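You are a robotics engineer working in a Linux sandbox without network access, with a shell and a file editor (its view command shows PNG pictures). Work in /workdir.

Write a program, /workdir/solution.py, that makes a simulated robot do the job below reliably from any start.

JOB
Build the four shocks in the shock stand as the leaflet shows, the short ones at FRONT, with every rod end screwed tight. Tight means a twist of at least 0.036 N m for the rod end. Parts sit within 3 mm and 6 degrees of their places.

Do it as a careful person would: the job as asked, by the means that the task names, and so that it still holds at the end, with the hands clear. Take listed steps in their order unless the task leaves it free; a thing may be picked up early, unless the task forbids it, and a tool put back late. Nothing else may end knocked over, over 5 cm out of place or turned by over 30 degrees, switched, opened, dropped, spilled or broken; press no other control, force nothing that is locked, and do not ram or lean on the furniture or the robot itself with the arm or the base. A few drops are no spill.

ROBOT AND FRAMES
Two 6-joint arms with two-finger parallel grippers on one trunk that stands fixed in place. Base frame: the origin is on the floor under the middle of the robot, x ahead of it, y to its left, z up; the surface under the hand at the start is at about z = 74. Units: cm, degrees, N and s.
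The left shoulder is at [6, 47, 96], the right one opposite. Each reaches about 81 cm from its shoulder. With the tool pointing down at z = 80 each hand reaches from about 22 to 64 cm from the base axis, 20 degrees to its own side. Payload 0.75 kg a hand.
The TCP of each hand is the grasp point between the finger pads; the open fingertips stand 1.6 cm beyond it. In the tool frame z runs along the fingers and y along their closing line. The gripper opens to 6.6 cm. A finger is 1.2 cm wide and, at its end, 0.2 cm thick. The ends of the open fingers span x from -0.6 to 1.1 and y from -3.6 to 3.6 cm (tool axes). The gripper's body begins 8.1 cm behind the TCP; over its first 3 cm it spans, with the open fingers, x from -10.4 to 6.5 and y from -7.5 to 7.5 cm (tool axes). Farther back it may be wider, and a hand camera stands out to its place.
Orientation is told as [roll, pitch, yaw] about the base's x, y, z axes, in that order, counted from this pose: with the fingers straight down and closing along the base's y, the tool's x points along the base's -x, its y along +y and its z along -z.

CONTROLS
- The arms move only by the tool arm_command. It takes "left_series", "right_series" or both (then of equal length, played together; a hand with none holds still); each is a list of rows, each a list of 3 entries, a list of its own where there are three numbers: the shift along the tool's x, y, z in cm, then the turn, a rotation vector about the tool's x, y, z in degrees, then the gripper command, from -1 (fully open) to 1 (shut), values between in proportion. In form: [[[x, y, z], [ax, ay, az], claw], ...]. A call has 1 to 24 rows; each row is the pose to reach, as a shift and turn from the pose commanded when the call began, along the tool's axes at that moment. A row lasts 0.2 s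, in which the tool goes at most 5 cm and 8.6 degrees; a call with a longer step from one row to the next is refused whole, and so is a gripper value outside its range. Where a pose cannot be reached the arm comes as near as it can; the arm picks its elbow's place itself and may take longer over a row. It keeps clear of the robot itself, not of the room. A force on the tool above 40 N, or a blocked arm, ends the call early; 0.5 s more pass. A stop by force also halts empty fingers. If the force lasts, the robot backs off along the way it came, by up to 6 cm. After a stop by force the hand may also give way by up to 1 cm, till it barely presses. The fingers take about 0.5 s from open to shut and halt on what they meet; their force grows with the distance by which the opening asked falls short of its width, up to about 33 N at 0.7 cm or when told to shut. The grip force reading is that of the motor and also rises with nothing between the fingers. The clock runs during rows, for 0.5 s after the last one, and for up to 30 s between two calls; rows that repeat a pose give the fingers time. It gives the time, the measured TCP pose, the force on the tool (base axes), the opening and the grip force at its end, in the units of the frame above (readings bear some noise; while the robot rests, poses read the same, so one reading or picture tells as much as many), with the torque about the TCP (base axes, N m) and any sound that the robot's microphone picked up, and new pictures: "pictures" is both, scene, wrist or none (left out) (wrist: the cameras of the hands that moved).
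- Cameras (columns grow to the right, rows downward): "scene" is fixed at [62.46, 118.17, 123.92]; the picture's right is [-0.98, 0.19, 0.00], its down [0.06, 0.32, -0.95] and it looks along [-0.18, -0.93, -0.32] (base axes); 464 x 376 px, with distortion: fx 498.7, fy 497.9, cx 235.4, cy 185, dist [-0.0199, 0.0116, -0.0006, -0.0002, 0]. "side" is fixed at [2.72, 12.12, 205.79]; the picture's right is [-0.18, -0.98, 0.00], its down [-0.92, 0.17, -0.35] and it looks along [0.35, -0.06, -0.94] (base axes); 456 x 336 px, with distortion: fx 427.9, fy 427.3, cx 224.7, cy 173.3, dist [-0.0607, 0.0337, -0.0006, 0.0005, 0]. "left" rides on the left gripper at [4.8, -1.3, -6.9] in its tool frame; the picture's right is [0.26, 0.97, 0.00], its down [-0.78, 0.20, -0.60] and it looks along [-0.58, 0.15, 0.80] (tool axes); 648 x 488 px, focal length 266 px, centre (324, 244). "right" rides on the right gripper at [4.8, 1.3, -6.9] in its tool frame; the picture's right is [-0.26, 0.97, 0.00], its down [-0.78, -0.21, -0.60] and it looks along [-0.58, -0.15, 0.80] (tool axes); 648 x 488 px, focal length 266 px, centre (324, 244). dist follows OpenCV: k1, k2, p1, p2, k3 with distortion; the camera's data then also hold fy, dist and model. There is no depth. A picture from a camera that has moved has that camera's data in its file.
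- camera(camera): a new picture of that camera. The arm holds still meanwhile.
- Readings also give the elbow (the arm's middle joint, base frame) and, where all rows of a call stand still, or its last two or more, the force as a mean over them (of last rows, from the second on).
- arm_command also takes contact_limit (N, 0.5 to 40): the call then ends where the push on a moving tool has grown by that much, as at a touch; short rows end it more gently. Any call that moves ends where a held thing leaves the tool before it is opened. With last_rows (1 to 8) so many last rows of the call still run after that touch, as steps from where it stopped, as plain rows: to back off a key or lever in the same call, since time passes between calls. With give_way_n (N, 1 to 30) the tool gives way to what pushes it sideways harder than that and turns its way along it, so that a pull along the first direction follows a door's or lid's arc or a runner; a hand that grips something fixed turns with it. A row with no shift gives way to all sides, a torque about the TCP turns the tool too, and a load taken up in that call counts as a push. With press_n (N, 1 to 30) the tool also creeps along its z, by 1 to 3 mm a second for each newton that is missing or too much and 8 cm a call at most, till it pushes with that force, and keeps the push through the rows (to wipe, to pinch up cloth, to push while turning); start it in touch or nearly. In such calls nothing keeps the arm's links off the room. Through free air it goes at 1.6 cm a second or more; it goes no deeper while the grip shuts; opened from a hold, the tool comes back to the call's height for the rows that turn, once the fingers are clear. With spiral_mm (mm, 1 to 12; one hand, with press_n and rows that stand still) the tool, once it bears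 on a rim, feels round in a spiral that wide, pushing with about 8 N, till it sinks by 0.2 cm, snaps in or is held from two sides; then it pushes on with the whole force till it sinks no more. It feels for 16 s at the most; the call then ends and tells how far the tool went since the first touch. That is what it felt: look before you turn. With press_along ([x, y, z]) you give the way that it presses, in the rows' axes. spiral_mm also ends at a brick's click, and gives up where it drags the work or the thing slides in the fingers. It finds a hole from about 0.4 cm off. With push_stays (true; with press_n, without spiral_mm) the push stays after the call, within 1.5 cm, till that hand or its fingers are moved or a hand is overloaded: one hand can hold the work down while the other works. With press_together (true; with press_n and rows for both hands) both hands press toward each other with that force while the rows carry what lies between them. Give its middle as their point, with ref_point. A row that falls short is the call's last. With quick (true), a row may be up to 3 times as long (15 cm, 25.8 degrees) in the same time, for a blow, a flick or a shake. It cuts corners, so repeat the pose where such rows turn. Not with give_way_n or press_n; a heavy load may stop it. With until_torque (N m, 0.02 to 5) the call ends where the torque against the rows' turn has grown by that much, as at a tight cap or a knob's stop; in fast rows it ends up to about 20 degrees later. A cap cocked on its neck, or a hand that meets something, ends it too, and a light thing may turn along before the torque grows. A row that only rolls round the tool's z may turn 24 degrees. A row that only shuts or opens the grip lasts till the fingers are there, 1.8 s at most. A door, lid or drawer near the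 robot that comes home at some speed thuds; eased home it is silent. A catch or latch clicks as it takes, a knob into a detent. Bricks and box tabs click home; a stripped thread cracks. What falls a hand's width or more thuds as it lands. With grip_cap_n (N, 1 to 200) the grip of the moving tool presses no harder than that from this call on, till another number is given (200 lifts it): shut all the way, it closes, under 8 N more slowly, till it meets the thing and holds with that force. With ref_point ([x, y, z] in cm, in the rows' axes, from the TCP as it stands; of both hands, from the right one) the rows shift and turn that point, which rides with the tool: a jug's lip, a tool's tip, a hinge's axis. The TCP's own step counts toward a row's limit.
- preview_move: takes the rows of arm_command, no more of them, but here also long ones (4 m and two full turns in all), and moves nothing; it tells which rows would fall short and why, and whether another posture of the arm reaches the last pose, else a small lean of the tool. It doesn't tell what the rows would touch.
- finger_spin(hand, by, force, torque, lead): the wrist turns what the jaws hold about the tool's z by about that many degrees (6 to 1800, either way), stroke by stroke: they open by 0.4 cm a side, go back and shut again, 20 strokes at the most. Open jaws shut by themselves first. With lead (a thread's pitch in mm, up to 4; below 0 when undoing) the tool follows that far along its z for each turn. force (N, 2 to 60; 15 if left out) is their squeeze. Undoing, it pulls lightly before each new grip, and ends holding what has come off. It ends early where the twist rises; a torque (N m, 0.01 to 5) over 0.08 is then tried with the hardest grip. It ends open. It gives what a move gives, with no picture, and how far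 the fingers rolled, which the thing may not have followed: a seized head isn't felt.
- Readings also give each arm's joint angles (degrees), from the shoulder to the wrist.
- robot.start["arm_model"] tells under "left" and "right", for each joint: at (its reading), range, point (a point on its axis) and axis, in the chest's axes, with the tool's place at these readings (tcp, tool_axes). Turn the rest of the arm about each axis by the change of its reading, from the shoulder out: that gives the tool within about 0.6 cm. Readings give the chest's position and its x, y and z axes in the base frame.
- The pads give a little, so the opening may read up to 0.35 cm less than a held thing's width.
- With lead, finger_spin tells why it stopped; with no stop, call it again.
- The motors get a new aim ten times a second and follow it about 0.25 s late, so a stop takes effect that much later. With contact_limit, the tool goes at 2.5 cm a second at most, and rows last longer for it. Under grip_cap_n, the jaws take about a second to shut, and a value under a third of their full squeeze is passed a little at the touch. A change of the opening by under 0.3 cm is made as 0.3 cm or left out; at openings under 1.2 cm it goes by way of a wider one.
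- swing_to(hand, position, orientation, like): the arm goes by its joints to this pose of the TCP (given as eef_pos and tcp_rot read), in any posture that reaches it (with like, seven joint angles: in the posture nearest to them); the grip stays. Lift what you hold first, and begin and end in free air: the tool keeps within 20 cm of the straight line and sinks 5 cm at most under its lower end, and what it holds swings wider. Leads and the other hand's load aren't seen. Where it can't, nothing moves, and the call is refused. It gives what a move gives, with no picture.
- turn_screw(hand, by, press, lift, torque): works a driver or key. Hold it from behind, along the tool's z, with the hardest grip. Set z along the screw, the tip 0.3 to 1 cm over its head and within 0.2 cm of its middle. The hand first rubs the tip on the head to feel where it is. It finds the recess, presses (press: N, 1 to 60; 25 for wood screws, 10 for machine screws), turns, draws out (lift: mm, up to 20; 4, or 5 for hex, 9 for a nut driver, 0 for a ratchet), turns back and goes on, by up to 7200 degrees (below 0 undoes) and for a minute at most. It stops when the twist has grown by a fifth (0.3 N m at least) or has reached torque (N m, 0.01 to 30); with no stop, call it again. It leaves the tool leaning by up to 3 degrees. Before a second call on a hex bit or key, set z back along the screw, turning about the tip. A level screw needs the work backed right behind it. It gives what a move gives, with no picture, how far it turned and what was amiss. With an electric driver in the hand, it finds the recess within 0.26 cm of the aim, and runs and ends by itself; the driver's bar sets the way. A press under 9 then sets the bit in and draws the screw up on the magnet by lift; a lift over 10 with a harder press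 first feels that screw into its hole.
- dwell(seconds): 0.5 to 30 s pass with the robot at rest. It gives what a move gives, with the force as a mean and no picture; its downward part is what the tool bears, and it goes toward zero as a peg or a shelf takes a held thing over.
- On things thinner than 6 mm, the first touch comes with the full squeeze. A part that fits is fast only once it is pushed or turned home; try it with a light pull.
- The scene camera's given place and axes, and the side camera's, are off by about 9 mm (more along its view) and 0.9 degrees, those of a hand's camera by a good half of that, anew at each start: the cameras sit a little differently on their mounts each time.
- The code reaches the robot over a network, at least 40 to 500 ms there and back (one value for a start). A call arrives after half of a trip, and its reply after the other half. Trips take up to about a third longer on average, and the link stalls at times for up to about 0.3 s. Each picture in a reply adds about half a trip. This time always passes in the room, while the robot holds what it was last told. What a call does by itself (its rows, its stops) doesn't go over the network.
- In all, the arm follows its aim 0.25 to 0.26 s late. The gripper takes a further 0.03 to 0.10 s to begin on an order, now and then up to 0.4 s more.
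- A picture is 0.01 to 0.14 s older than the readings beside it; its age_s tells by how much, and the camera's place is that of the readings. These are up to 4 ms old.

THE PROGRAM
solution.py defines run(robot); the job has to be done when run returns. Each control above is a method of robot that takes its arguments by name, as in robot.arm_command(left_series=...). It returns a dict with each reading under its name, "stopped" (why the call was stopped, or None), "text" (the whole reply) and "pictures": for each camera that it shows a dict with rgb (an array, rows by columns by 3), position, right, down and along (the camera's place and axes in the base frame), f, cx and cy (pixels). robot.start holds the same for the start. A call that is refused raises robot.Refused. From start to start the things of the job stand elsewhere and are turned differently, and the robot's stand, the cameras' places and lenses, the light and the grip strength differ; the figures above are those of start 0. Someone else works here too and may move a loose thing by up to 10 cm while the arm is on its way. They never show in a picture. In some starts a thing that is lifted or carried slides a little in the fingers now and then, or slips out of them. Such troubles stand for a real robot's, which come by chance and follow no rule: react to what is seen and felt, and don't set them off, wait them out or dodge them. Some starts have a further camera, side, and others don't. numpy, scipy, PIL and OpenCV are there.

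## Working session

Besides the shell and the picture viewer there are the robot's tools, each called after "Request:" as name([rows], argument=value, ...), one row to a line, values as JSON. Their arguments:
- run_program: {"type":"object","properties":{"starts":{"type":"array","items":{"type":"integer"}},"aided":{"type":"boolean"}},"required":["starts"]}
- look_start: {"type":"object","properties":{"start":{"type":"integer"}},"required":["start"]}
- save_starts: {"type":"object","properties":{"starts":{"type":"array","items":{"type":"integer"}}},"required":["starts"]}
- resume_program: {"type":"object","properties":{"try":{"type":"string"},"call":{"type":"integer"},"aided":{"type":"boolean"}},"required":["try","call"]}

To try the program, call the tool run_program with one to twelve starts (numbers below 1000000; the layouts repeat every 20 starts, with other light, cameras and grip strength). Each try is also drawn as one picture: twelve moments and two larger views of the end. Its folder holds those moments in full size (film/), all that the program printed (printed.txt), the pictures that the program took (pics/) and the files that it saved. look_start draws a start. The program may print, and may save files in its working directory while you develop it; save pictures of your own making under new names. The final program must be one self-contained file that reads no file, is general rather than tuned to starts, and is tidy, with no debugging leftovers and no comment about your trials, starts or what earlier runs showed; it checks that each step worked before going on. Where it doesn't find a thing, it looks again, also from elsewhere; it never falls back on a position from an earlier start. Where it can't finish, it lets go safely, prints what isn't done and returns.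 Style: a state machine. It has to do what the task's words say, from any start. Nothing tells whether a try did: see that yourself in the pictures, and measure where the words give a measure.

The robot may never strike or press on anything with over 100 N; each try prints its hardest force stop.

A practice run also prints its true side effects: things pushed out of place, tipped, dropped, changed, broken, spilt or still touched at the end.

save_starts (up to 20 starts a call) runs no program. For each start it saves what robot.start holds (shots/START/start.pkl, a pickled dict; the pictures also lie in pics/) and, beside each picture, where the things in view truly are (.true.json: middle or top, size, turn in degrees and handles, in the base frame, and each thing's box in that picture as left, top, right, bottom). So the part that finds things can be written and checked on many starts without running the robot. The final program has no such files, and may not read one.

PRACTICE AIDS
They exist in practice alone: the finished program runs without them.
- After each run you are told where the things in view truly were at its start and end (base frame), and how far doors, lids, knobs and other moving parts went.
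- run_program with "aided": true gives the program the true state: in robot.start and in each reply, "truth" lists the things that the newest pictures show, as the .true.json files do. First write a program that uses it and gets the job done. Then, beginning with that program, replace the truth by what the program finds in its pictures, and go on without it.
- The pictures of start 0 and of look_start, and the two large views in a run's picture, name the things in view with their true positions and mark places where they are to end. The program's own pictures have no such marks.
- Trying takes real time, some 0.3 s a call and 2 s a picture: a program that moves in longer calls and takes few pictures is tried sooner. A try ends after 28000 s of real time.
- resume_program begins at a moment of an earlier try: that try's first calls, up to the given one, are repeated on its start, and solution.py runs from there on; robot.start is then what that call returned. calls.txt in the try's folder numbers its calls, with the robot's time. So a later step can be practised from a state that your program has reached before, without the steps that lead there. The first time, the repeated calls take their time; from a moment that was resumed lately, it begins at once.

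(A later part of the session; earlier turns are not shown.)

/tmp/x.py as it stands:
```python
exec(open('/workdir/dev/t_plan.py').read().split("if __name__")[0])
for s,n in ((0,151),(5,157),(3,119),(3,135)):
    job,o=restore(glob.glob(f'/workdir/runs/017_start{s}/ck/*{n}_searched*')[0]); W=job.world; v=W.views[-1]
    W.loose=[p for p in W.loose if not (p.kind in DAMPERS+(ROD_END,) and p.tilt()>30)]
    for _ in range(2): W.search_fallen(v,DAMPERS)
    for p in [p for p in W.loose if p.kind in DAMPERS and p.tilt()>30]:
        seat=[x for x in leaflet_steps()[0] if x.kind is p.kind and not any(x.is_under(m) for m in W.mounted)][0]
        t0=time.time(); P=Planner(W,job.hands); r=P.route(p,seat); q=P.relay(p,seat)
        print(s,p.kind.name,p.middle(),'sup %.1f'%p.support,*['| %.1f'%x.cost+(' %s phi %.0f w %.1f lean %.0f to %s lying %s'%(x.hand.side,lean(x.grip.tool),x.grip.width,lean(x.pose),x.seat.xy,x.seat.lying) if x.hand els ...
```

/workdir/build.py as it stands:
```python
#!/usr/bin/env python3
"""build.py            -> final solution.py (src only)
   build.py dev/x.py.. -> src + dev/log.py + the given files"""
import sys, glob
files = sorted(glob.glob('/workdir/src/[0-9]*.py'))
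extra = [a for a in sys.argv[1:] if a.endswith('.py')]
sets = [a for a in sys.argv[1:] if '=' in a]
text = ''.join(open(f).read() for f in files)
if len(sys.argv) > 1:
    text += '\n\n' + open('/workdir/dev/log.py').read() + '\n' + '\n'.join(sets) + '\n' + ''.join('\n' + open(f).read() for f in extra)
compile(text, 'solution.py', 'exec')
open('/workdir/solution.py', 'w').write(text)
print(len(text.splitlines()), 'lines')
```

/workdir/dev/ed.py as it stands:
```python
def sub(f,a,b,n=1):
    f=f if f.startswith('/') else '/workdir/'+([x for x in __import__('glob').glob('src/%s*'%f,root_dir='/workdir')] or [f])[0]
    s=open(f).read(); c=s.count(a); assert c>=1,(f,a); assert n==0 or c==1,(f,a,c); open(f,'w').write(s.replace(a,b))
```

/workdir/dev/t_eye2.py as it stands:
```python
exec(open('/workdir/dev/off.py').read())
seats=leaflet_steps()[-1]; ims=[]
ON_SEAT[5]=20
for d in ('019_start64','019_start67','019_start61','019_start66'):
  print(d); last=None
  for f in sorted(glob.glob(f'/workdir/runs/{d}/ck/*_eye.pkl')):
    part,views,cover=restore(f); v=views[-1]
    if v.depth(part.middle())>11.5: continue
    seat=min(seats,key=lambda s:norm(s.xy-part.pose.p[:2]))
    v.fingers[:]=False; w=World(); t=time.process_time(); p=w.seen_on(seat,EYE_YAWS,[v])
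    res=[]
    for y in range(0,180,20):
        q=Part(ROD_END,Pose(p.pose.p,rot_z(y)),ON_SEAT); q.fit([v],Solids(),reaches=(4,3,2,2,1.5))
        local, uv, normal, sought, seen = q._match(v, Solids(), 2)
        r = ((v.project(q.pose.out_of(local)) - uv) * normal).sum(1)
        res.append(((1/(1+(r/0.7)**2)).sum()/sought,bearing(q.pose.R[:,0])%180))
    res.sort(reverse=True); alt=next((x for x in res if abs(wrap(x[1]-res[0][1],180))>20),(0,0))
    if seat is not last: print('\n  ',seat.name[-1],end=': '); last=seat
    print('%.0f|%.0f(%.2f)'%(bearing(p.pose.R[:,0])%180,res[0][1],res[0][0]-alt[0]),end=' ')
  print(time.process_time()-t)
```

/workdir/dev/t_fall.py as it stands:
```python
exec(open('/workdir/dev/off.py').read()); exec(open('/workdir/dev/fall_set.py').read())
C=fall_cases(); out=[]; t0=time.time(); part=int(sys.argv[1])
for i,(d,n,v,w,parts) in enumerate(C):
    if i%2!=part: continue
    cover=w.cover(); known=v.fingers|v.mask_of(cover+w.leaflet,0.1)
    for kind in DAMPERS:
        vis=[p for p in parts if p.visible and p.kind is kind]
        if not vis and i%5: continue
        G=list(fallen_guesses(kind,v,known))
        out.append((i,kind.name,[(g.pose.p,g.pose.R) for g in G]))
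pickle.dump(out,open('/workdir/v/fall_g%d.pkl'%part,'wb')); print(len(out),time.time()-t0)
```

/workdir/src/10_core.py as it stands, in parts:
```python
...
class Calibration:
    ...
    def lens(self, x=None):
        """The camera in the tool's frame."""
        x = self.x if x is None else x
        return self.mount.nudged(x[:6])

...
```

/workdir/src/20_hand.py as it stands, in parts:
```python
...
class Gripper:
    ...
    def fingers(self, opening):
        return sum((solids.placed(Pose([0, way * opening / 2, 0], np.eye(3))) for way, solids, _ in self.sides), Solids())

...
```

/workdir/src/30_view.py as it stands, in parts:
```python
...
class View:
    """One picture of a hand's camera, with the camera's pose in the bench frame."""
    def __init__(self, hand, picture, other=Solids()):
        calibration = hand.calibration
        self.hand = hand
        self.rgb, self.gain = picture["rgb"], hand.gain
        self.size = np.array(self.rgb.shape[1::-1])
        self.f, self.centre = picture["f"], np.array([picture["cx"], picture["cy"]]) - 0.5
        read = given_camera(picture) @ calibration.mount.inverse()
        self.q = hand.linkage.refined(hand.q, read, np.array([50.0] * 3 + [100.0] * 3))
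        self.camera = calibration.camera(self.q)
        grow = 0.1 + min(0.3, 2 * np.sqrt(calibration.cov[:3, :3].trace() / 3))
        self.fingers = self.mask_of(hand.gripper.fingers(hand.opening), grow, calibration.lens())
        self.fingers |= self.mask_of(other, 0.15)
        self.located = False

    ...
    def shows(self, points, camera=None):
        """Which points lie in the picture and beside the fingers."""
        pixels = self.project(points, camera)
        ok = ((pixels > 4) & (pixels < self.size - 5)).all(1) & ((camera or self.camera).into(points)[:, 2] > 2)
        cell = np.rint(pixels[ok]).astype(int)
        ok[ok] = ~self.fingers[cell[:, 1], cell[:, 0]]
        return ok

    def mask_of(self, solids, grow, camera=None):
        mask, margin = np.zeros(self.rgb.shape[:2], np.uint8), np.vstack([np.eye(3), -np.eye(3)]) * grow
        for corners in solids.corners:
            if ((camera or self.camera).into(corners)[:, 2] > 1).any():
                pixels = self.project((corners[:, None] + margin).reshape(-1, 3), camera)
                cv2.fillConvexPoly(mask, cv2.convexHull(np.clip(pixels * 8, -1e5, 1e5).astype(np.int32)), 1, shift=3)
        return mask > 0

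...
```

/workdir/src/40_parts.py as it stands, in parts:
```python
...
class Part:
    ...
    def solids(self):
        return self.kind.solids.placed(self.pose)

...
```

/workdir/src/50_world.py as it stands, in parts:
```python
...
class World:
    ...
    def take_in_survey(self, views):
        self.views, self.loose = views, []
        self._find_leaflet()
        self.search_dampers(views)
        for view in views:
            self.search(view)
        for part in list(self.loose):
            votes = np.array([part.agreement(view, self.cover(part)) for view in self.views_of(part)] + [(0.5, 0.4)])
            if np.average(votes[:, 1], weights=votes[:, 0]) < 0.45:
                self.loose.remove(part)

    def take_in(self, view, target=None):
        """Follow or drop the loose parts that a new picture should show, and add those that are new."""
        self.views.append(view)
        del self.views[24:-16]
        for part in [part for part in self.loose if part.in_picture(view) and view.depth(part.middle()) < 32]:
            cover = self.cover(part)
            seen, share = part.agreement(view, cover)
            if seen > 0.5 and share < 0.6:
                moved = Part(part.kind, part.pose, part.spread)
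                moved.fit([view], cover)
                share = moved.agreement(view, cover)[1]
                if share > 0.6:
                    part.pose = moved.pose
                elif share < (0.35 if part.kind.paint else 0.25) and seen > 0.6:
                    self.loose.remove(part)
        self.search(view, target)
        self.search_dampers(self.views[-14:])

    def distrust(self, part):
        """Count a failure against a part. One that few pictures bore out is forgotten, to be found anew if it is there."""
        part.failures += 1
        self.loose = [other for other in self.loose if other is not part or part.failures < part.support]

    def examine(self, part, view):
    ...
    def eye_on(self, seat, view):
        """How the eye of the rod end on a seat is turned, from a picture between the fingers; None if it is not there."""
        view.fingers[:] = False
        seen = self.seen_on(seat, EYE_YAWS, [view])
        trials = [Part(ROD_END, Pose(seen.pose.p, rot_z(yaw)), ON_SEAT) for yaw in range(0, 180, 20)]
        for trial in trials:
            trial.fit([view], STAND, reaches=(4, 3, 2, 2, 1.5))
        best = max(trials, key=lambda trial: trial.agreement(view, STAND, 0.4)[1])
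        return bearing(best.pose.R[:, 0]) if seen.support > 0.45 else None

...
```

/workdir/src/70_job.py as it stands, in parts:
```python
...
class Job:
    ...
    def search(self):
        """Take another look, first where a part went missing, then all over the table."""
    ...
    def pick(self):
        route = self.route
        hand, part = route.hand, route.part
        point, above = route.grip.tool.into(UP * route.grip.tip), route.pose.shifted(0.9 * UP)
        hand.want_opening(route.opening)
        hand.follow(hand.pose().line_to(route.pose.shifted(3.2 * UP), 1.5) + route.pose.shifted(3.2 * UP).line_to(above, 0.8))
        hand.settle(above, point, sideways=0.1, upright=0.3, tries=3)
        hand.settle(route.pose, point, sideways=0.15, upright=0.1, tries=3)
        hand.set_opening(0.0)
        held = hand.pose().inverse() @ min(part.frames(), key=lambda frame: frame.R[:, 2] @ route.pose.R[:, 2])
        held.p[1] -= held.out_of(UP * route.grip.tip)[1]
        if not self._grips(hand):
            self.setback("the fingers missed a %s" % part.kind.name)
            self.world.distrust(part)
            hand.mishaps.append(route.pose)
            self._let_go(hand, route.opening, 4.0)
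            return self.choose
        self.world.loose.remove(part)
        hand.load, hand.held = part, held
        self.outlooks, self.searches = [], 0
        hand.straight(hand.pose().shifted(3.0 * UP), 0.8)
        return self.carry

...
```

```bash
cd /workdir && cat dev/drop.py; cat dev/fake.py | head -60; grep -n "DROP\|SETBACK" runs/020_*/log.txt | cut -c1-170 | head -50
```

```text
# injected drops: DROPS = list of (kind name part, fraction of the way), used one after the other
DROPS = list(globals().get('DROPS', []))
_fj0 = Hand.follow_joints
def _fjd(h, path, **k):
    if h.load and DROPS and DROPS[0][0] in h.load.kind.name and len(path) > 10 and not getattr(h.load, 'tested', 0):
        f = DROPS.pop(0)[1]
        if f is None: return _fj0(h, path, **k)
        _fj0(h, path[:max(1, int(f * len(path)))], **k)
        say('DROP', h.load.kind.name, 'at', (h.pose() @ h.held).p)
        h.set_opening(h.opening + 1.5); h.set_opening(0.0); raise Trouble('injected drop')
    return _fj0(h, path, **k)
Hand.follow_joints = _fjd
def _after_search(job, r):
    say('   loose', ['%s %s t%.0f y%.0f s%.1f' % (p.kind.name, p.middle(), p.tilt(), bearing(p.pose.R[:, 2]), p.support) for p in job.world.loose if p.tilt() > 5], 'TRUE', ['%s %s y%s t%s' % (t['name'], np.array(t['centre']) - ORIGIN, t['yaw'], t['tilt']) for t in BOT.truth or [] if t.get('tilt', 0) > 5])
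    checkpoint((job, ORIGIN), 'searched')
_wrap(Job, 'search', _after_search)
# a stand-in robot for typos: goes where told, shows the newest logged picture of that hand
class Fake:
    class Refused(Exception): pass
    def __init__(s,d,n):
        s.d=d; s.L=readlog(d); s.n=n; s.t=0; s.truth=None; s.txt=sys.stdout; s.n0=n; s.width=1.03
    def reply(s,h,q,claw):
        r=dict(h.reply); P=h.linkage.forward(q); R=P.R@TOOL_DOWN
        r[h.side+'_joint angles']=list(np.insert(q,2,0)); r[h.side+'_eef_pos']=list(P.p); r[h.side+'_tcp_rot']=[bearing([R[2,2],R[2,1]]),-np.degrees(np.arcsin(R[2,0])),bearing(R[:2,0])]
        r[h.side+'_opening']=max((1-claw)*3.3,s.width); r['stopped']=None; r['text']=''; return r
    def arm_command(s,**k):
        side=[x for x in k if 'series' in x][0][:-7]; h=[h for h in s.job.hands if h.side==side][0]; row=k[side+'_series'][-1]
        q=h.linkage.inverse(h.aim@Pose(row[0],turn(row[1]))); s.n+=1; return s.reply(h,q+h.sag_and_drag(q)[0],row[2])
    def swing_to(s,hand,**k):
        h=[h for h in s.job.hands if h.side==hand][0]; return s.reply(h,h.q,h.claw)
    def camera(s,camera):
        h=[h for h in s.job.hands if h.side==camera][0]; s.n+=1
        n=min((n for n,name,kw,r in s.L if name=='camera' and kw['camera']==camera),key=lambda n:abs(n-s.n0))
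        p=dict(s.L[n][3]['pictures'][camera]); p['rgb']=img(s.d,n,camera); c=h.linkage.forward(h.q)@h.calibration.mount
        p['position'],p['right'],p['down'],p['along']=c.p,*c.R.T; return {'pictures':{camera:p}}
def faked(d,name):
    global BOT
    d='/workdir/runs/'+d; BOT=Fake(d,int(name[:4])); job,_=restore(d+'/ck/'+name); BOT.job=job
    for a,b in zip(sum(job.steps,[]),sum(leaflet_steps(),[])): a.__dict__.update(b.__dict__)
    return job
runs/020_start68/log.txt:85:[56 120] DROP short damper at [ 5.28 12.49 89.78]
runs/020_start68/log.txt:88:[58 123] SETBACK injected drop
runs/020_start68/log.txt:91:[58 123] SETBACK a short damper slipped from the fingers
runs/020_start68/log.txt:115:[71 156] DROP short damper at [-1.25  8.35 91.73]
runs/020_start68/log.txt:118:[73 158] SETBACK injected drop
runs/020_start68/log.txt:121:[73 158] SETBACK a short damper slipped from the fingers
runs/020_start68/log.txt:345:[197 419] SETBACK the right hand has no free way
runs/020_start68/log.txt:445:[239 526] SETBACK the right hand has no free way
runs/020_start68/log.txt:509:[267 600] SETBACK a short damper is not where it was
runs/020_start68/log.txt:516:[269 604] SETBACK a short damper is not where it was
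runs/020_start68/log.txt:524:[274 623] SETBACK a short damper is not where it was
runs/020_start68/log.txt:531:[276 628] SETBACK a short damper is not where it was
runs/020_start68/log.txt:538:[278 633] SETBACK a short damper is not where it was
runs/020_start68/log.txt:545:[280 636] SETBACK a short damper is not where it was
runs/020_start69/log.txt:82:[56 114] DROP short damper at [ 6.46 22.65 94.2 ]
runs/020_start69/log.txt:85:[58 116] SETBACK injected drop
runs/020_start69/log.txt:88:[58 116] SETBACK a short damper slipped from the fingers
runs/020_start69/log.txt:113:[72 141] DROP short damper at [-0.66  7.81 89.49]
runs/020_start69/log.txt:116:[74 143] SETBACK injected drop
runs/020_start69/log.txt:119:[74 143] SETBACK a short damper slipped from the fingers
runs/020_start69/log.txt:131:[83 158] SETBACK a short damper did not stay in its place
runs/020_start71/log.txt:83:[57 126] DROP short damper at [ 5.41 16.88 93.83]
runs/020_start71/log.txt:86:[59 128] SETBACK injected drop
runs/020_start71/log.txt:89:[59 128] SETBACK a short damper slipped from the fingers
runs/020_start71/log.txt:113:[72 157] DROP short damper at [-1.21  8.51 91.47]
runs/020_start71/log.txt:116:[74 160] SETBACK injected drop
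runs/020_start71/log.txt:119:[74 160] SETBACK a short damper slipped from the fingers
runs/020_start71/log.txt:564:[316 698] SETBACK a short damper cannot be taken as planned
runs/020_start72/log.txt:85:[59 135] DROP short damper at [ 6.35 17.88 93.64]
runs/020_start72/log.txt:88:[61 138] SETBACK injected drop
runs/020_start72/log.txt:91:[61 138] SETBACK a short damper slipped from the fingers
runs/020_start72/log.txt:115:[75 172] DROP short damper at [-1.    3.16 93.78]
runs/020_start72/log.txt:118:[77 175] SETBACK injected drop
runs/020_start72/log.txt:121:[77 175] SETBACK a short damper slipped from the fingers
runs/020_start72/log.txt:174:[108 245] SETBACK a long damper is not where it was
```

```bash
cd /workdir && cp -r src old/src_022 && python3 build.py dev/job.py dev/drop.py "DROPS=[('damper',None),('damper',0.5)]" STOP_AFTER=4 SETBACKS=9
```

```text
2367 lines
```

Request:
run_program(starts=[96,98,88,89], aided=true)

```text
start 96: the program ran to its end; ended at 373 s after 169 calls; force stops 0; side effects: none; picture: runs/022_start96/film.png
truly, at the start (base frame, cm): short damper middle [51.5, 11.2, 80.4], turned -90.0 degrees; spring collar middle [29.5, 27.1, 74.4], turned -164.0 degrees; short spring middle [57.4, -8.9, 77.0], turned 116.0 degrees; spring cup middle [29.5, 3.6, 75.3], turned 85.0 degrees; short damper middle [51.5, 22.2, 80.4], turned -65.0 degrees; spring collar middle [29.5, 15.8, 75.3], turned 2.0 degrees; short spring middle [40.5, -28.1, 77.9], turned -151.0 degrees; spring cup middle [33.5, -3.9, 75.3], turned -90.0 degrees; long damper middle [51.5, 5.7, 81.2], turned -110.0 degrees; spring collar middle [33.5, 9.6, 75.3], turned -90.0 degrees; long spring middle [53.0, -45.1, 77.8], turned 143.0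 degrees; spring cup middle [31.0, -12.2, 75.3], turned -14.0 degrees; long damper middle [51.5, 16.7, 81.2], turned -80.0 degrees; spring collar middle [41.0, 21.2, 75.3], turned -90.0 degrees; long spring middle [46.3, -45.7, 77.8], turned 160.0 degrees; spring cup middle [39.0, -21.7, 75.3], turned -59.0 degrees
truly, at the end (base frame, cm): short damper middle [37.5, 2.8, 76.0], turned 85.0 degrees; spring collar middle [29.5, 27.1, 74.4], turned -164.0 degrees; short spring middle [57.4, -8.9, 77.0], turned 116.0 degrees; spring cup middle [29.5, 3.6, 75.3], turned 85.0 degrees; short damper middle [45.0, -4.4, 81.2], turned -84.0 degrees; spring collar middle [29.5, 15.8, 75.3], turned 2.0 degrees; short spring middle [40.5, -28.1, 77.9], turned -151.0 degrees; spring cup middle [33.5, -3.9, 75.3], turned -90.0 degrees; long damper middle [45.0, -9.3, 82.0], turned -89.0 degrees; spring collar middle [33.5, 9.6, 75.3], turned -90.0 degrees; long spring middle [53.0, -45.1, 77.8], turned 143.0 degrees; spring cup middle [31.0, -12.2, 75.3], turned -14.0 degrees; long damper middle [51.5, 11.2, 81.2], turned -29.0 degrees; spring collar middle [41.0, 21.2, 75.3], turned -90.0 degrees; long spring middle [46.3, -45.7, 77.8], turned 160.0 degrees; spring cup middle [39.0, -21.7, 75.3], turned -59.0 degrees
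In place: the short damper of shock 2
Setback: injected drop
Setback: a short damper slipped from the fingers
Setback: a short damper is not where it was
In place: the long damper of shock 3
Setback: a short damper is not where it was
Setback: a short damper is not where it was
Setback: a short damper is not where it was
Setback: a short damper is not where it was
Setback: a short damper is not where it was
Setback: a short damper is not where it was
Not done: the short damper of shock 1 is not in place; the long damper of shock 4 is not i

start 98: the program ran to its end; ended at 309 s after 133 calls; force stops 0; side effects: none; picture: runs/022_start98/film.png
truly, at the start (base frame, cm): short damper middle [51.5, 11.2, 80.4], turned -90.0 degrees; spring collar middle [29.3, 22.0, 75.3], turned 165.0 degrees; short spring middle [52.3, -7.9, 77.9], turned -22.0 degrees; spring cup middle [39.4, -21.9, 75.3], turned -90.0 degrees; short damper middle [51.5, 22.2, 80.4], turned -65.0 degrees; spring collar middle [33.5, 15.4, 75.3], turned -90.0 degrees; short spring middle [30.3, -2.9, 77.9], turned -160.0 degrees; spring cup middle [29.1, -8.1, 75.3], turned 106.0 degrees; long damper middle [51.5, 5.7, 81.2], turned -110.0 degrees; spring collar middle [32.2, 4.9, 75.3], turned 78.0 degrees; long spring middle [55.0, -44.3, 77.8], turned 18.0 degrees; spring cup middle [29.5, -30.1, 75.3], turned 49.0 degrees; long damper middle [51.5, 16.7, 81.2], turned -80.0 degrees; spring collar middle [41.0, 21.2, 75.3], turned -90.0 degrees; long spring middle [48.0, -44.1, 77.8], turned -48.0 degrees; spring cup middle [38.1, -30.3, 75.3], turned 38.0 degrees
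truly, at the end (base frame, cm): short damper middle [38.2, 8.6, 80.1], turned -87.0 degrees; spring collar middle [29.3, 22.0, 75.3], turned 165.0 degrees; short spring middle [52.3, -7.9, 77.9], turned -22.0 degrees; spring cup middle [39.4, -21.9, 75.3], turned -90.0 degrees; short damper middle [44.9, -4.4, 81.2], turned -89.0 degrees; spring collar middle [33.5, 15.4, 75.3], turned -90.0 degrees; short spring middle [30.3, -2.9, 77.9], turned -160.0 degrees; spring cup middle [29.1, -8.1, 75.3], turned 106.0 degrees; long damper middle [45.1, -9.3, 82.0], turned -89.0 degrees; spring collar middle [32.2, 4.9, 75.3], turned 78.0 degrees; long spring middle [55.0, -44.3, 77.8], turned 18.0 degrees; spring cup middle [29.5, -30.1, 75.3], turned 49.0 degrees; long damper middle [51.5, 16.7, 81.2], turned -80.0 degrees; spring collar middle [41.0, 21.2, 75.3], turned -90.0 degrees; long spring middle [48.0, -44.1, 77.8], turned -48.0 degrees; spring cup middle [38.1, -30.3, 75.3], turned 38.0 degrees
In place: the short damper of shock 2
Setback: injected drop
Setback: a short damper slipped from the fingers
Setback: a short damper is not where it was
In place: the long damper of shock 3
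Setback: a short damper is not where it was
Setback: a short damper is not where it was
Setback: a short damper is not where it was
Setback: a short damper is not where it was
Setback: a short damper is not where it was
Setback: a short damper is not where it was
Setback: a short damper is not where it was
Not done: the short damper of shock 1 is not in place; the long damper of shock 4 is not i

start 88: the program ran to its end; ended at 368 s after 123 calls; force stops 0; side effects: none; picture: runs/022_start88/film.png
truly, at the start (base frame, cm): short damper middle [56.5, -3.8, 80.4], turned -90.0 degrees; spring collar middle [38.5, 6.2, 75.3], turned -90.0 degrees; short spring middle [57.7, -29.2, 77.9], turned -41.0 degrees; spring cup middle [34.8, -13.6, 75.3], turned -22.0 degrees; short damper middle [56.5, 7.2, 80.4], turned -65.0 degrees; spring collar middle [38.5, 0.4, 75.3], turned -90.0 degrees; short spring middle [40.7, -35.3, 77.9], turned 9.0 degrees; spring cup middle [38.5, -18.9, 75.3], turned -90.0 degrees; long damper middle [56.5, -9.3, 81.2], turned -110.0 degrees; spring collar middle [38.5, -5.4, 75.3], turned -90.0 degrees; long spring middle [54.3, -55.3, 77.8], turned 54.0 degrees; spring cup middle [34.6, -31.4, 75.3], turned 28.0 degrees; long damper middle [56.5, 1.7, 81.2], turned -80.0 degrees; spring collar middle [44.4, 17.5, 74.4], turned -47.0 degrees; long spring middle [48.3, -60.7, 77.8], turned 135.0 degrees; spring cup middle [43.5, -43.8, 75.3], turned -67.0 degrees
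truly, at the end (base frame, cm): short damper middle [50.0, -19.4, 81.2], turned -93.0 degrees; spring collar middle [38.5, 6.2, 75.3], turned -90.0 degrees; short spring middle [57.7, -29.2, 77.9], turned -41.0 degrees; spring cup middle [34.8, -13.6, 75.3], turned -22.0 degrees; short damper middle [56.6, -3.9, 80.4], turned -21.0 degrees; spring collar middle [38.5, 0.4, 75.3], turned -90.0 degrees; short spring middle [40.7, -35.3, 77.9], turned 9.0 degrees; spring cup middle [38.5, -18.9, 75.3], turned -90.0 degrees; long damper middle [41.2, -19.3, 76.0], turned 100.0 degrees; spring collar middle [38.5, -5.4, 75.3], turned -90.0 degrees; long spring middle [54.3, -55.3, 77.8], turned 54.0 degrees; spring cup middle [34.6, -31.4, 75.3], turned 28.0 degrees; long damper middle [56.5, 1.7, 81.2], turned -80.0 degrees; spring collar middle [44.4, 17.5, 74.4], turned -47.0 degrees; long spring middle [48.3, -60.7, 77.8], turned 135.0 degrees; spring cup middle [43.5, -43.8, 75.3], turned -67.0 degrees
In place: the short damper of shock 2
Setback: injected drop
Setback: a long damper slipped from the fingers
Setback: a long damper is not where it was
Setback: a long damper is not where it was
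Setback: a long damper is not where it was
Setback: a long damper is not where it was
Setback: a long damper is not where it was
Setback: a long damper is not where it was
Setback: a long damper is not where it was
Not done: the short damper of shock 1 is not in place; the long damper of shock 3 is not i

start 89: the program ran to its end; ended at 348 s after 138 calls; force stops 0; side effects: none; picture: runs/022_start89/film.png
truly, at the start (base frame, cm): short damper middle [51.5, 11.2, 80.4], turned -90.0 degrees; spring collar middle [33.5, 21.2, 75.3], turned -90.0 degrees; short spring middle [52.4, -18.4, 77.9], turned -89.0 degrees; spring cup middle [37.2, -15.1, 75.3], turned -107.0 degrees; short damper middle [51.5, 22.2, 80.4], turned -65.0 degrees; spring collar middle [33.5, 15.4, 75.3], turned -90.0 degrees; short spring middle [37.1, -28.5, 77.9], turned 156.0 degrees; spring cup middle [44.6, -28.0, 75.3], turned 172.0 degrees; long damper middle [51.5, 5.7, 81.2], turned -110.0 degrees; spring collar middle [33.5, 9.6, 75.3], turned -90.0 degrees; long spring middle [46.3, -44.3, 77.8], turned 96.0 degrees; spring cup middle [29.2, -9.2, 75.3], turned -159.0 degrees; long damper middle [51.5, 16.7, 81.2], turned -80.0 degrees; spring collar middle [29.4, 26.2, 74.9], turned -1.0 degrees; long spring middle [58.9, -33.4, 77.8], turned -135.0 degrees; spring cup middle [29.4, -15.5, 75.3], turned 111.0 degrees
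truly, at the end (base frame, cm): short damper middle [45.0, 0.3, 81.2], turned -90.0 degrees; spring collar middle [33.5, 21.2, 75.3], turned -90.0 degrees; short spring middle [52.4, -18.4, 77.9], turned -89.0 degrees; spring cup middle [37.2, -15.1, 75.3], turned -107.0 degrees; short damper middle [34.2, 13.5, 76.0], turned -84.0 degrees; spring collar middle [33.4, 16.2, 75.3], turned -93.0 degrees; short spring middle [37.1, -28.5, 77.9], turned 156.0 degrees; spring cup middle [44.6, -28.0, 75.3], turned 172.0 degrees; long damper middle [45.0, -9.2, 82.0], turned -88.0 degrees; spring collar middle [32.0, 5.5, 75.3], turned -93.0 degrees; long spring middle [46.3, -44.3, 77.8], turned 96.0 degrees; spring cup middle [29.2, -9.2, 75.3], turned -159.0 degrees; long damper middle [51.5, 16.7, 81.2], turned -80.0 degrees; spring collar middle [29.4, 26.2, 74.9], turned -1.0 degrees; long spring middle [58.9, -33.4, 77.8], turned -135.0 degrees; spring cup middle [29.4, -15.5, 75.3], turned 111.0 degrees
In place: the short damper of shock 1
Setback: injected drop
Setback: a short damper slipped from the fingers
In place: the long damper of shock 3
Setback: a short damper is not where it was
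Setback: a short damper is not where it was
Setback: a short damper is not where it was
Setback: a short damper is not where it was
Setback: a short damper is not where it was
Setback: a short damper is not where it was
Setback: a short damper is not where it was
Setback: a short damper is not where it was
Not done: the short damper of shock 2 is not in place; the long damper of shock 4 is not i
```

```bash
cd /workdir; for s in 96 98 88 89; do echo "--- $s"; grep -E "DROP|SETBACK|ROUTE|examine|loose|== search" runs/022_start$s/log.txt | cut -c1-260 | sed -n 4,22p; done
```

```text
--- 96
[81 167]    examine True short damper [ 6.53 17.96 80.43] yaw 90 tilt 0.4 [0.75 0.8 ] ['short damper [ 6.5 18.  80.4] y-90.0 t0']
[87 180] DROP short damper at [-6.95 15.54 81.84]
[89 182] SETBACK injected drop
[89 182] SETBACK a short damper slipped from the fingers
[90 184] == search
[92 186]    loose [] TRUE []
[92 186] ROUTE left short damper [ 6.53 17.99 80.44] -> [0.  7.2] the short damper of shock 1 cost 1.8 lean 20 cpu 2.4
[94 193] SETBACK a short damper is not where it was
[94 193] ROUTE left long damper [ 6.5  12.49 81.21] -> [ 0.  -2.4] the long damper of shock 3 cost 1.9 lean 45 cpu 2.7
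[96 200]    examine True long damper [ 6.52 12.47 81.23] yaw 90 tilt 0.4 [0.46 0.82] ['long damper [ 6.5 12.5 81.2] y-110.0 t0']
[118 241] ROUTE left short damper [ 6.53 17.99 80.44] -> [0.  7.2] the short damper of shock 1 cost 2.2 lean 20 cpu 1.7
[120 247] SETBACK a short damper is not where it was
[120 247] ROUTE left short damper [ 6.51 12.49 80.45] -> [0.  7.2] the short damper of shock 1 cost 1.6 lean 35 cpu 1.6
[122 253] SETBACK a short damper is not where it was
[122 253] ROUTE left short damper [ 6.51 12.49 80.45] -> [0.  7.2] the short damper of shock 1 cost 3.5 lean 35 cpu 1.8
[124 259] SETBACK a short damper is not where it was
[124 259] ROUTE left short damper [ 6.51 12.49 80.44] -> [0.  7.2] the short damper of shock 1 cost 3.6 lean 35 cpu 1.9
[126 266] SETBACK a short damper is not where it was
[126 266] ROUTE left short damper [ 6.51 12.49 80.44] -> [0.  7.2] the short damper of shock 1 cost 3.7 lean 20 cpu 1.8
--- 98
[74 161]    examine True short damper [ 6.49 18.01 80.45] yaw 90 tilt 1.0 [0.75 0.78] ['short damper [ 6.5 18.  80.4] y-90.0 t0']
[82 177] DROP short damper at [-6.75 15.5  81.86]
[84 179] SETBACK injected drop
[84 179] SETBACK a short damper slipped from the fingers
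[85 180] == search
[87 183]    loose ['rod end [-15.69 -24.55  74.6 ] t90 y-152 s0.5'] TRUE []
[87 183] ROUTE left short damper [ 6.52 17.98 80.43] -> [0.  7.2] the short damper of shock 1 cost 1.8 lean 20 cpu 2.4
[89 190] SETBACK a short damper is not where it was
[89 190] ROUTE left long damper [ 6.49 12.5  81.21] -> [ 0.  -2.4] the long damper of shock 3 cost 2.2 lean 40 cpu 2.6
[91 197]    examine True long damper [ 6.51 12.49 81.21] yaw 90 tilt 0.1 [0.61 0.86] ['long damper [ 6.5 12.5 81.2] y-110.0 t0']
[115 240] ROUTE left short damper [ 6.52 17.98 80.43] -> [0.  7.2] the short damper of shock 1 cost 2.2 lean 20 cpu 1.5
[117 246] SETBACK a short damper is not where it was
[117 246] ROUTE left short damper [ 6.51 12.49 80.44] -> [0.  7.2] the short damper of shock 1 cost 1.6 lean 35 cpu 1.6
[119 252] SETBACK a short damper is not where it was
[119 252] ROUTE right short damper [ 6.51 12.48 80.44] -> [0.  7.2] the short damper of shock 1 cost 3.4 lean 35 cpu 1.9
[123 268] SETBACK a short damper is not where it was
[123 268] ROUTE left short damper [ 6.51 12.48 80.44] -> [0.  7.2] the short damper of shock 1 cost 3.5 lean 35 cpu 1.8
[126 281] SETBACK a short damper is not where it was
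[126 281] ROUTE left short damper [ 6.51 12.48 80.44] -> [0.  7.2] the short damper of shock 1 cost 3.6 lean 35 cpu 1.8
--- 88
[71 174]    examine True long damper [ 6.53 12.5  81.23] yaw 90 tilt 0.1 [0.78 0.87] ['long damper [ 6.5 12.5 81.2] y-110.0 t0']
[76 185] DROP long damper at [-6.29  8.63 80.29]
[78 188] SETBACK injected drop
[78 188] SETBACK a long damper slipped from the fingers
[79 189] == search
[81 192]    loose ['rod end [-15.64 -10.77  74.6 ] t90 y-156 s0.5', 'rod end [ 18.3  -32.67  74.6 ] t90 y126 s0.5'] TRUE []
[81 192] ROUTE right long damper [ 6.53 12.51 81.22] -> [ 0.  -2.4] the long damper of shock 3 cost 1.0 lean 25 cpu 6.1
[83 203] SETBACK a long damper is not where it was
[83 203] ROUTE right long damper [ 6.53 12.51 81.22] -> [ 0.  -7.2] the long damper of shock 4 cost 3.2 lean 30 cpu 7.2
[85 215] SETBACK a long damper is not where it was
[85 215] ROUTE right long damper [ 6.53 12.51 81.22] -> [ 0.  -2.4] the long damper of shock 3 cost 3.0 lean 25 cpu 7.2
[87 227] SETBACK a long damper is not where it was
[87 227] ROUTE right long damper [ 6.52 12.51 81.22] -> [ 0.  -2.4] the long damper of shock 3 cost 3.3 lean 25 cpu 7.4
[89 240] SETBACK a long damper is not where it was
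[89 240] ROUTE right long damper [ 6.52 12.51 81.22] -> [ 0.  -7.2] the long damper of shock 4 cost 5.2 lean 30 cpu 7.8
[91 253] SETBACK a long damper is not where it was
[91 253] ROUTE right long damper [ 6.52 12.51 81.21] -> [ 0.  -2.4] the long damper of shock 3 cost 5.3 lean 25 cpu 7.8
[93 267] SETBACK a long damper is not where it was
[93 267] ROUTE right long damper [ 6.52 12.5  81.21] -> [ 0.  -2.4] the long damper of shock 3 cost 7.4 lean 30 cpu 9.9
--- 89
[79 182]    examine True short damper [ 6.51 29.02 80.45] yaw 90 tilt 0.1 [0.79 0.69] ['short damper [ 6.5 29.  80.4] y-65.0 t0']
[88 205] DROP short damper at [-5.08 20.99 82.6 ]
[90 207] SETBACK injected drop
[90 207] SETBACK a short damper slipped from the fingers
[91 209] == search
[93 212]    loose ['collar [-15.61  33.05  75.06] t25 y88 s2.5'] TRUE ['short damper [-10.8  20.3  76. ] y-84.0 t93', 'spring collar [-15.6  33.   74.9] y-1.0 t22']
[93 212] ROUTE left long damper [ 6.5  12.49 81.22] -> [ 0.  -2.4] the long damper of shock 3 cost 2.6 lean 45 cpu 3.2
[95 221]    examine True long damper [ 6.54 12.46 81.23] yaw 90 tilt 0.2 [0.65 0.84] ['long damper [ 6.5 12.5 81.2] y-110.0 t0']
[118 264] ROUTE left short damper [ 6.55 17.97 80.43] -> [0.  2.4] the short damper of shock 2 cost 2.7 lean 30 cpu 1.9
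[120 271] SETBACK a short damper is not where it was
[120 271] ROUTE left short damper [ 6.53 12.48 80.45] -> [0.  2.4] the short damper of shock 2 cost 2.2 lean 30 cpu 1.9
[122 278] SETBACK a short damper is not where it was
[122 278] ROUTE left short damper [ 6.51 12.49 80.45] -> [0.  2.4] the short damper of shock 2 cost 4.2 lean 30 cpu 2.1
[124 284] SETBACK a short damper is not where it was
[124 284] ROUTE left short damper [ 6.52 12.49 80.44] -> [0.  2.4] the short damper of shock 2 cost 4.7 lean 30 cpu 2.3
[126 292] SETBACK a short damper is not where it was
[126 292] ROUTE left short damper [ 6.52 12.48 80.44] -> [0.  2.4] the short damper of shock 2 cost 4.7 lean 30 cpu 2.5
[128 301] SETBACK a short damper is not where it was
[128 301] ROUTE left short damper [ 6.52 12.48 80.44] -> [0.  2.4] the short damper of shock 2 cost 5.2 lean 30 cpu 2.5
```

```bash
cd /workdir && grep -n "\.fingers" src/*.py dev/*.py | cut -c1-150 && python3 - <<'E'
exec(open('dev/ed.py').read())
sub('30','''        self.fingers = self.mask_of(hand.gripper.fingers(hand.opening), grow, calibration.lens())
        self.fingers |= self.mask_of(other, 0.15)
''','''        # Pixels that tell nothing: the fingers, the other hand, and later the parts that have been taken away.
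        self.blind = self.mask_of(hand.gripper.fingers(hand.opening), grow, calibration.lens()) | self.mask_of(other, 0.15)
''')
sub('30','"""Which points lie in the picture and beside the fingers."""','"""Which points lie in the useful part of the picture."""')
sub('30','~self.fingers[','~self.blind[')
sub('50','view.fingers','view.blind',0)
sub('50','''        self.views.append(view)
        del self.views[24:-16]
        for part in [part''','''        for part in [part''')
sub('50','''                    self.loose.remove(part)
        self.search(view, target)
''','''                    self.take_away(part)
        self.views.append(view)
        del self.views[24:-16]
        self.search(view, target)
''')
sub('50','''    def distrust(self, part):
        """Count a failure against a part. One that few pictures bore out is forgotten, to be found anew if it is there."""
        part.failures += 1
        self.loose = [other for other in self.loose if other is not part or part.failures < part.support]
''','''    def take_away(self, part):
        """A part has left its place, so what the pictures have of it is out of date."""
        self.loose.remove(part)
        for view in self.views:
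            view.blind |= view.mask_of(part.solids(), 0.15)

    def distrust(self, part):
        """Count a failure against a part. One that few pictures bore out is forgotten, to be found anew if it is there."""
        part.failures += 1
        if part in self.loose and part.failures >= part.support:
            self.take_away(part)
''')
sub('70','''        self.world.loose.remove(part)
        hand.load, hand.held''','''        self.world.take_away(part)
        hand.load, hand.held''')
E
cat >> dev/log.py <<'E'
def _vs(v, st):
    if 'fingers' in st: st['blind'] = st.pop('fingers')
    v.__dict__.update(st)
View.__setstate__ = _vs
E
sed -n 1,200p dev/log.py
```

```text
src/20_hand.py:41:        return self.body + self.fingers(opening)
src/30_view.py:53:        self.fingers = self.mask_of(hand.gripper.fingers(hand.opening), grow, calibration.lens())
src/30_view.py:54:        self.fingers |= self.mask_of(other, 0.15)
src/30_view.py:74:        ok[ok] = ~self.fingers[cell[:, 1], cell[:, 0]]
src/50_world.py:114:        view.fingers[:] = False
src/50_world.py:127:        known = view.fingers | view.mask_of(self.cover(*unsure), 0.15)
src/50_world.py:182:        trials = list(fallen_guesses(kind, view, view.fingers | view.mask_of(cover + self.leaflet, 0.1)))
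dev/fall_set.py:4:        v=View.__new__(View); v.__dict__.update(vd); v.camera=Pose(*vd['camera']); v.fingers=np.unpackbits(vd['fingers']).reshape(48
dev/mk_fall.py:17:        vd={k:x for k,x in v.__dict__.items() if k not in('hand','camera')}; vd['camera']=(v.camera.p,v.camera.R); vd['rgb']=np.arra
dev/t_eye2.py:10:    v.fingers[:]=False; w=World(); t=time.process_time(); p=w.seen_on(seat,EYE_YAWS,[v])
dev/t_fall.py:5:    cover=w.cover(); known=v.fingers|v.mask_of(cover+w.leaflet,0.1)
dev/t_fall2.py:31:        known = v.fingers | v.mask_of(w.cover() + w.leaflet, 0.1)
# ---- development harness ----
import pickle, traceback, time, sys, os, io
np.set_printoptions(precision=2, suppress=True, linewidth=220)
FILES = {}
class Proxy:
    def __init__(s, robot):
        s._r = robot; s.start = robot.start; s.Refused = robot.Refused; s.n = 0; s.truth = robot.start.get('truth'); s.keep = []
        s.f = open('log.pkl', 'wb'); s.txt = open('log.txt', 'w'); s.t = robot.start.get('t', 0); s._put('start', {}, robot.start)
    def _put(s, name, kw, rep):
        if isinstance(rep, dict):
            s.t = rep.get('t', s.t); s.truth = rep.get('truth') or s.truth
            for c, p in (rep.get('pictures') or {}).items():
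                if c in ('left', 'right'):
                    os.makedirs('p', exist_ok=True); f = 'p/%04d_%s.png' % (s.n, c); cv2.imwrite(f, p['rgb'][:, :, ::-1], [cv2.IMWRITE_PNG_COMPRESSION, 1])
                    FILES[id(p['rgb'])] = f; s.keep.append(p['rgb'])
            rep = dict(rep); rep['pictures'] = {c: {k: v for k, v in p.items() if k != 'rgb'} for c, p in (rep.get('pictures') or {}).items()}
        pickle.dump((s.n, name, kw, rep), s.f); s.f.flush()
    def __getattr__(s, name):
        f = getattr(s._r, name)
        def call(**kw):
            s.n += 1
            try: rep = f(**kw)
            except s.Refused as e:
                s._put(name, kw, str(e)); say('REFUSED', name, e); raise
            s._put(name, kw, rep)
            if rep.get('stopped'): say('stopped:', rep['stopped'])
            return rep
        return call
BOT = None
def say(*a):
    if BOT: print('[%d %.0f]' % (BOT.n, BOT.t), *a, file=BOT.txt, flush=True)
    else: print(*a)
class _P(pickle.Pickler):
    def persistent_id(s, o):
        if o is BOT: return 'robot'
        if isinstance(o, np.ndarray):
            if id(o) in FILES: return 'file:' + FILES[id(o)]
            if o.dtype == bool and o.shape == (488, 648): return ('mask', cv2.imencode('.png', o.astype(np.uint8))[1].tobytes())
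        if type(o).__name__ == 'Kind': return 'kind:' + o.name
    def reducer_override(s, o):
        if isinstance(o, type) and globals().get(o.__name__) is o and o.__module__ == Proxy.__module__: return (eval, ('CLASS:' + o.__name__,))
        return NotImplemented
class _U(pickle.Unpickler):
    def persistent_load(s, i):
        if i == 'robot': return BOT
        if i[0] == 'mask': return cv2.imdecode(np.frombuffer(i[1], np.uint8), 0) > 0
        if i.startswith('kind:'): return [k for k in KINDS + (HELD_CUP,) if k.name == i[5:]][0]
        f = os.path.join(s.folder, i[5:]); im = cv2.imread(f)[:, :, ::-1].copy(); FILES[id(im)] = f; KEEP.append(im); return im
    def find_class(s, m, n):
        if n == 'eval': return lambda t: globals()[t[6:]]
        return super().find_class(m, n)
KEEP = []
def checkpoint(obj, name):
    os.makedirs('ck', exist_ok=True)
    with open('ck/%04d_%s.pkl' % (BOT.n, name), 'wb') as f: _P(f).dump((BOT.n, obj))
def restore(path):
    u = _U(open(path, 'rb')); u.folder = os.path.dirname(os.path.dirname(os.path.abspath(path))); n, obj = u.load()
    if BOT: BOT.n = n
    return obj
def run(robot):
    global BOT
    BOT = Proxy(robot); t0 = time.time()
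    try: experiment(BOT)
    except Exception:
        say(traceback.format_exc()); print(traceback.format_exc()[-600:])
    say('end; real %.0f s, cpu %.0f s' % (time.time() - t0, time.process_time()))
def _vs(v, st):
    if 'fingers' in st: st['blind'] = st.pop('fingers')
    v.__dict__.update(st)
View.__setstate__ = _vs
```

```bash
cd /workdir && sed -i 's/v\.fingers/v.blind/g' dev/t_eye2.py dev/t_fall.py dev/t_fall2.py && python3 build.py dev/job.py dev/drop.py "DROPS=[('damper',None),('damper',0.5)]" STOP_AFTER=4 SETBACKS=9
```

```text
2378 lines
```

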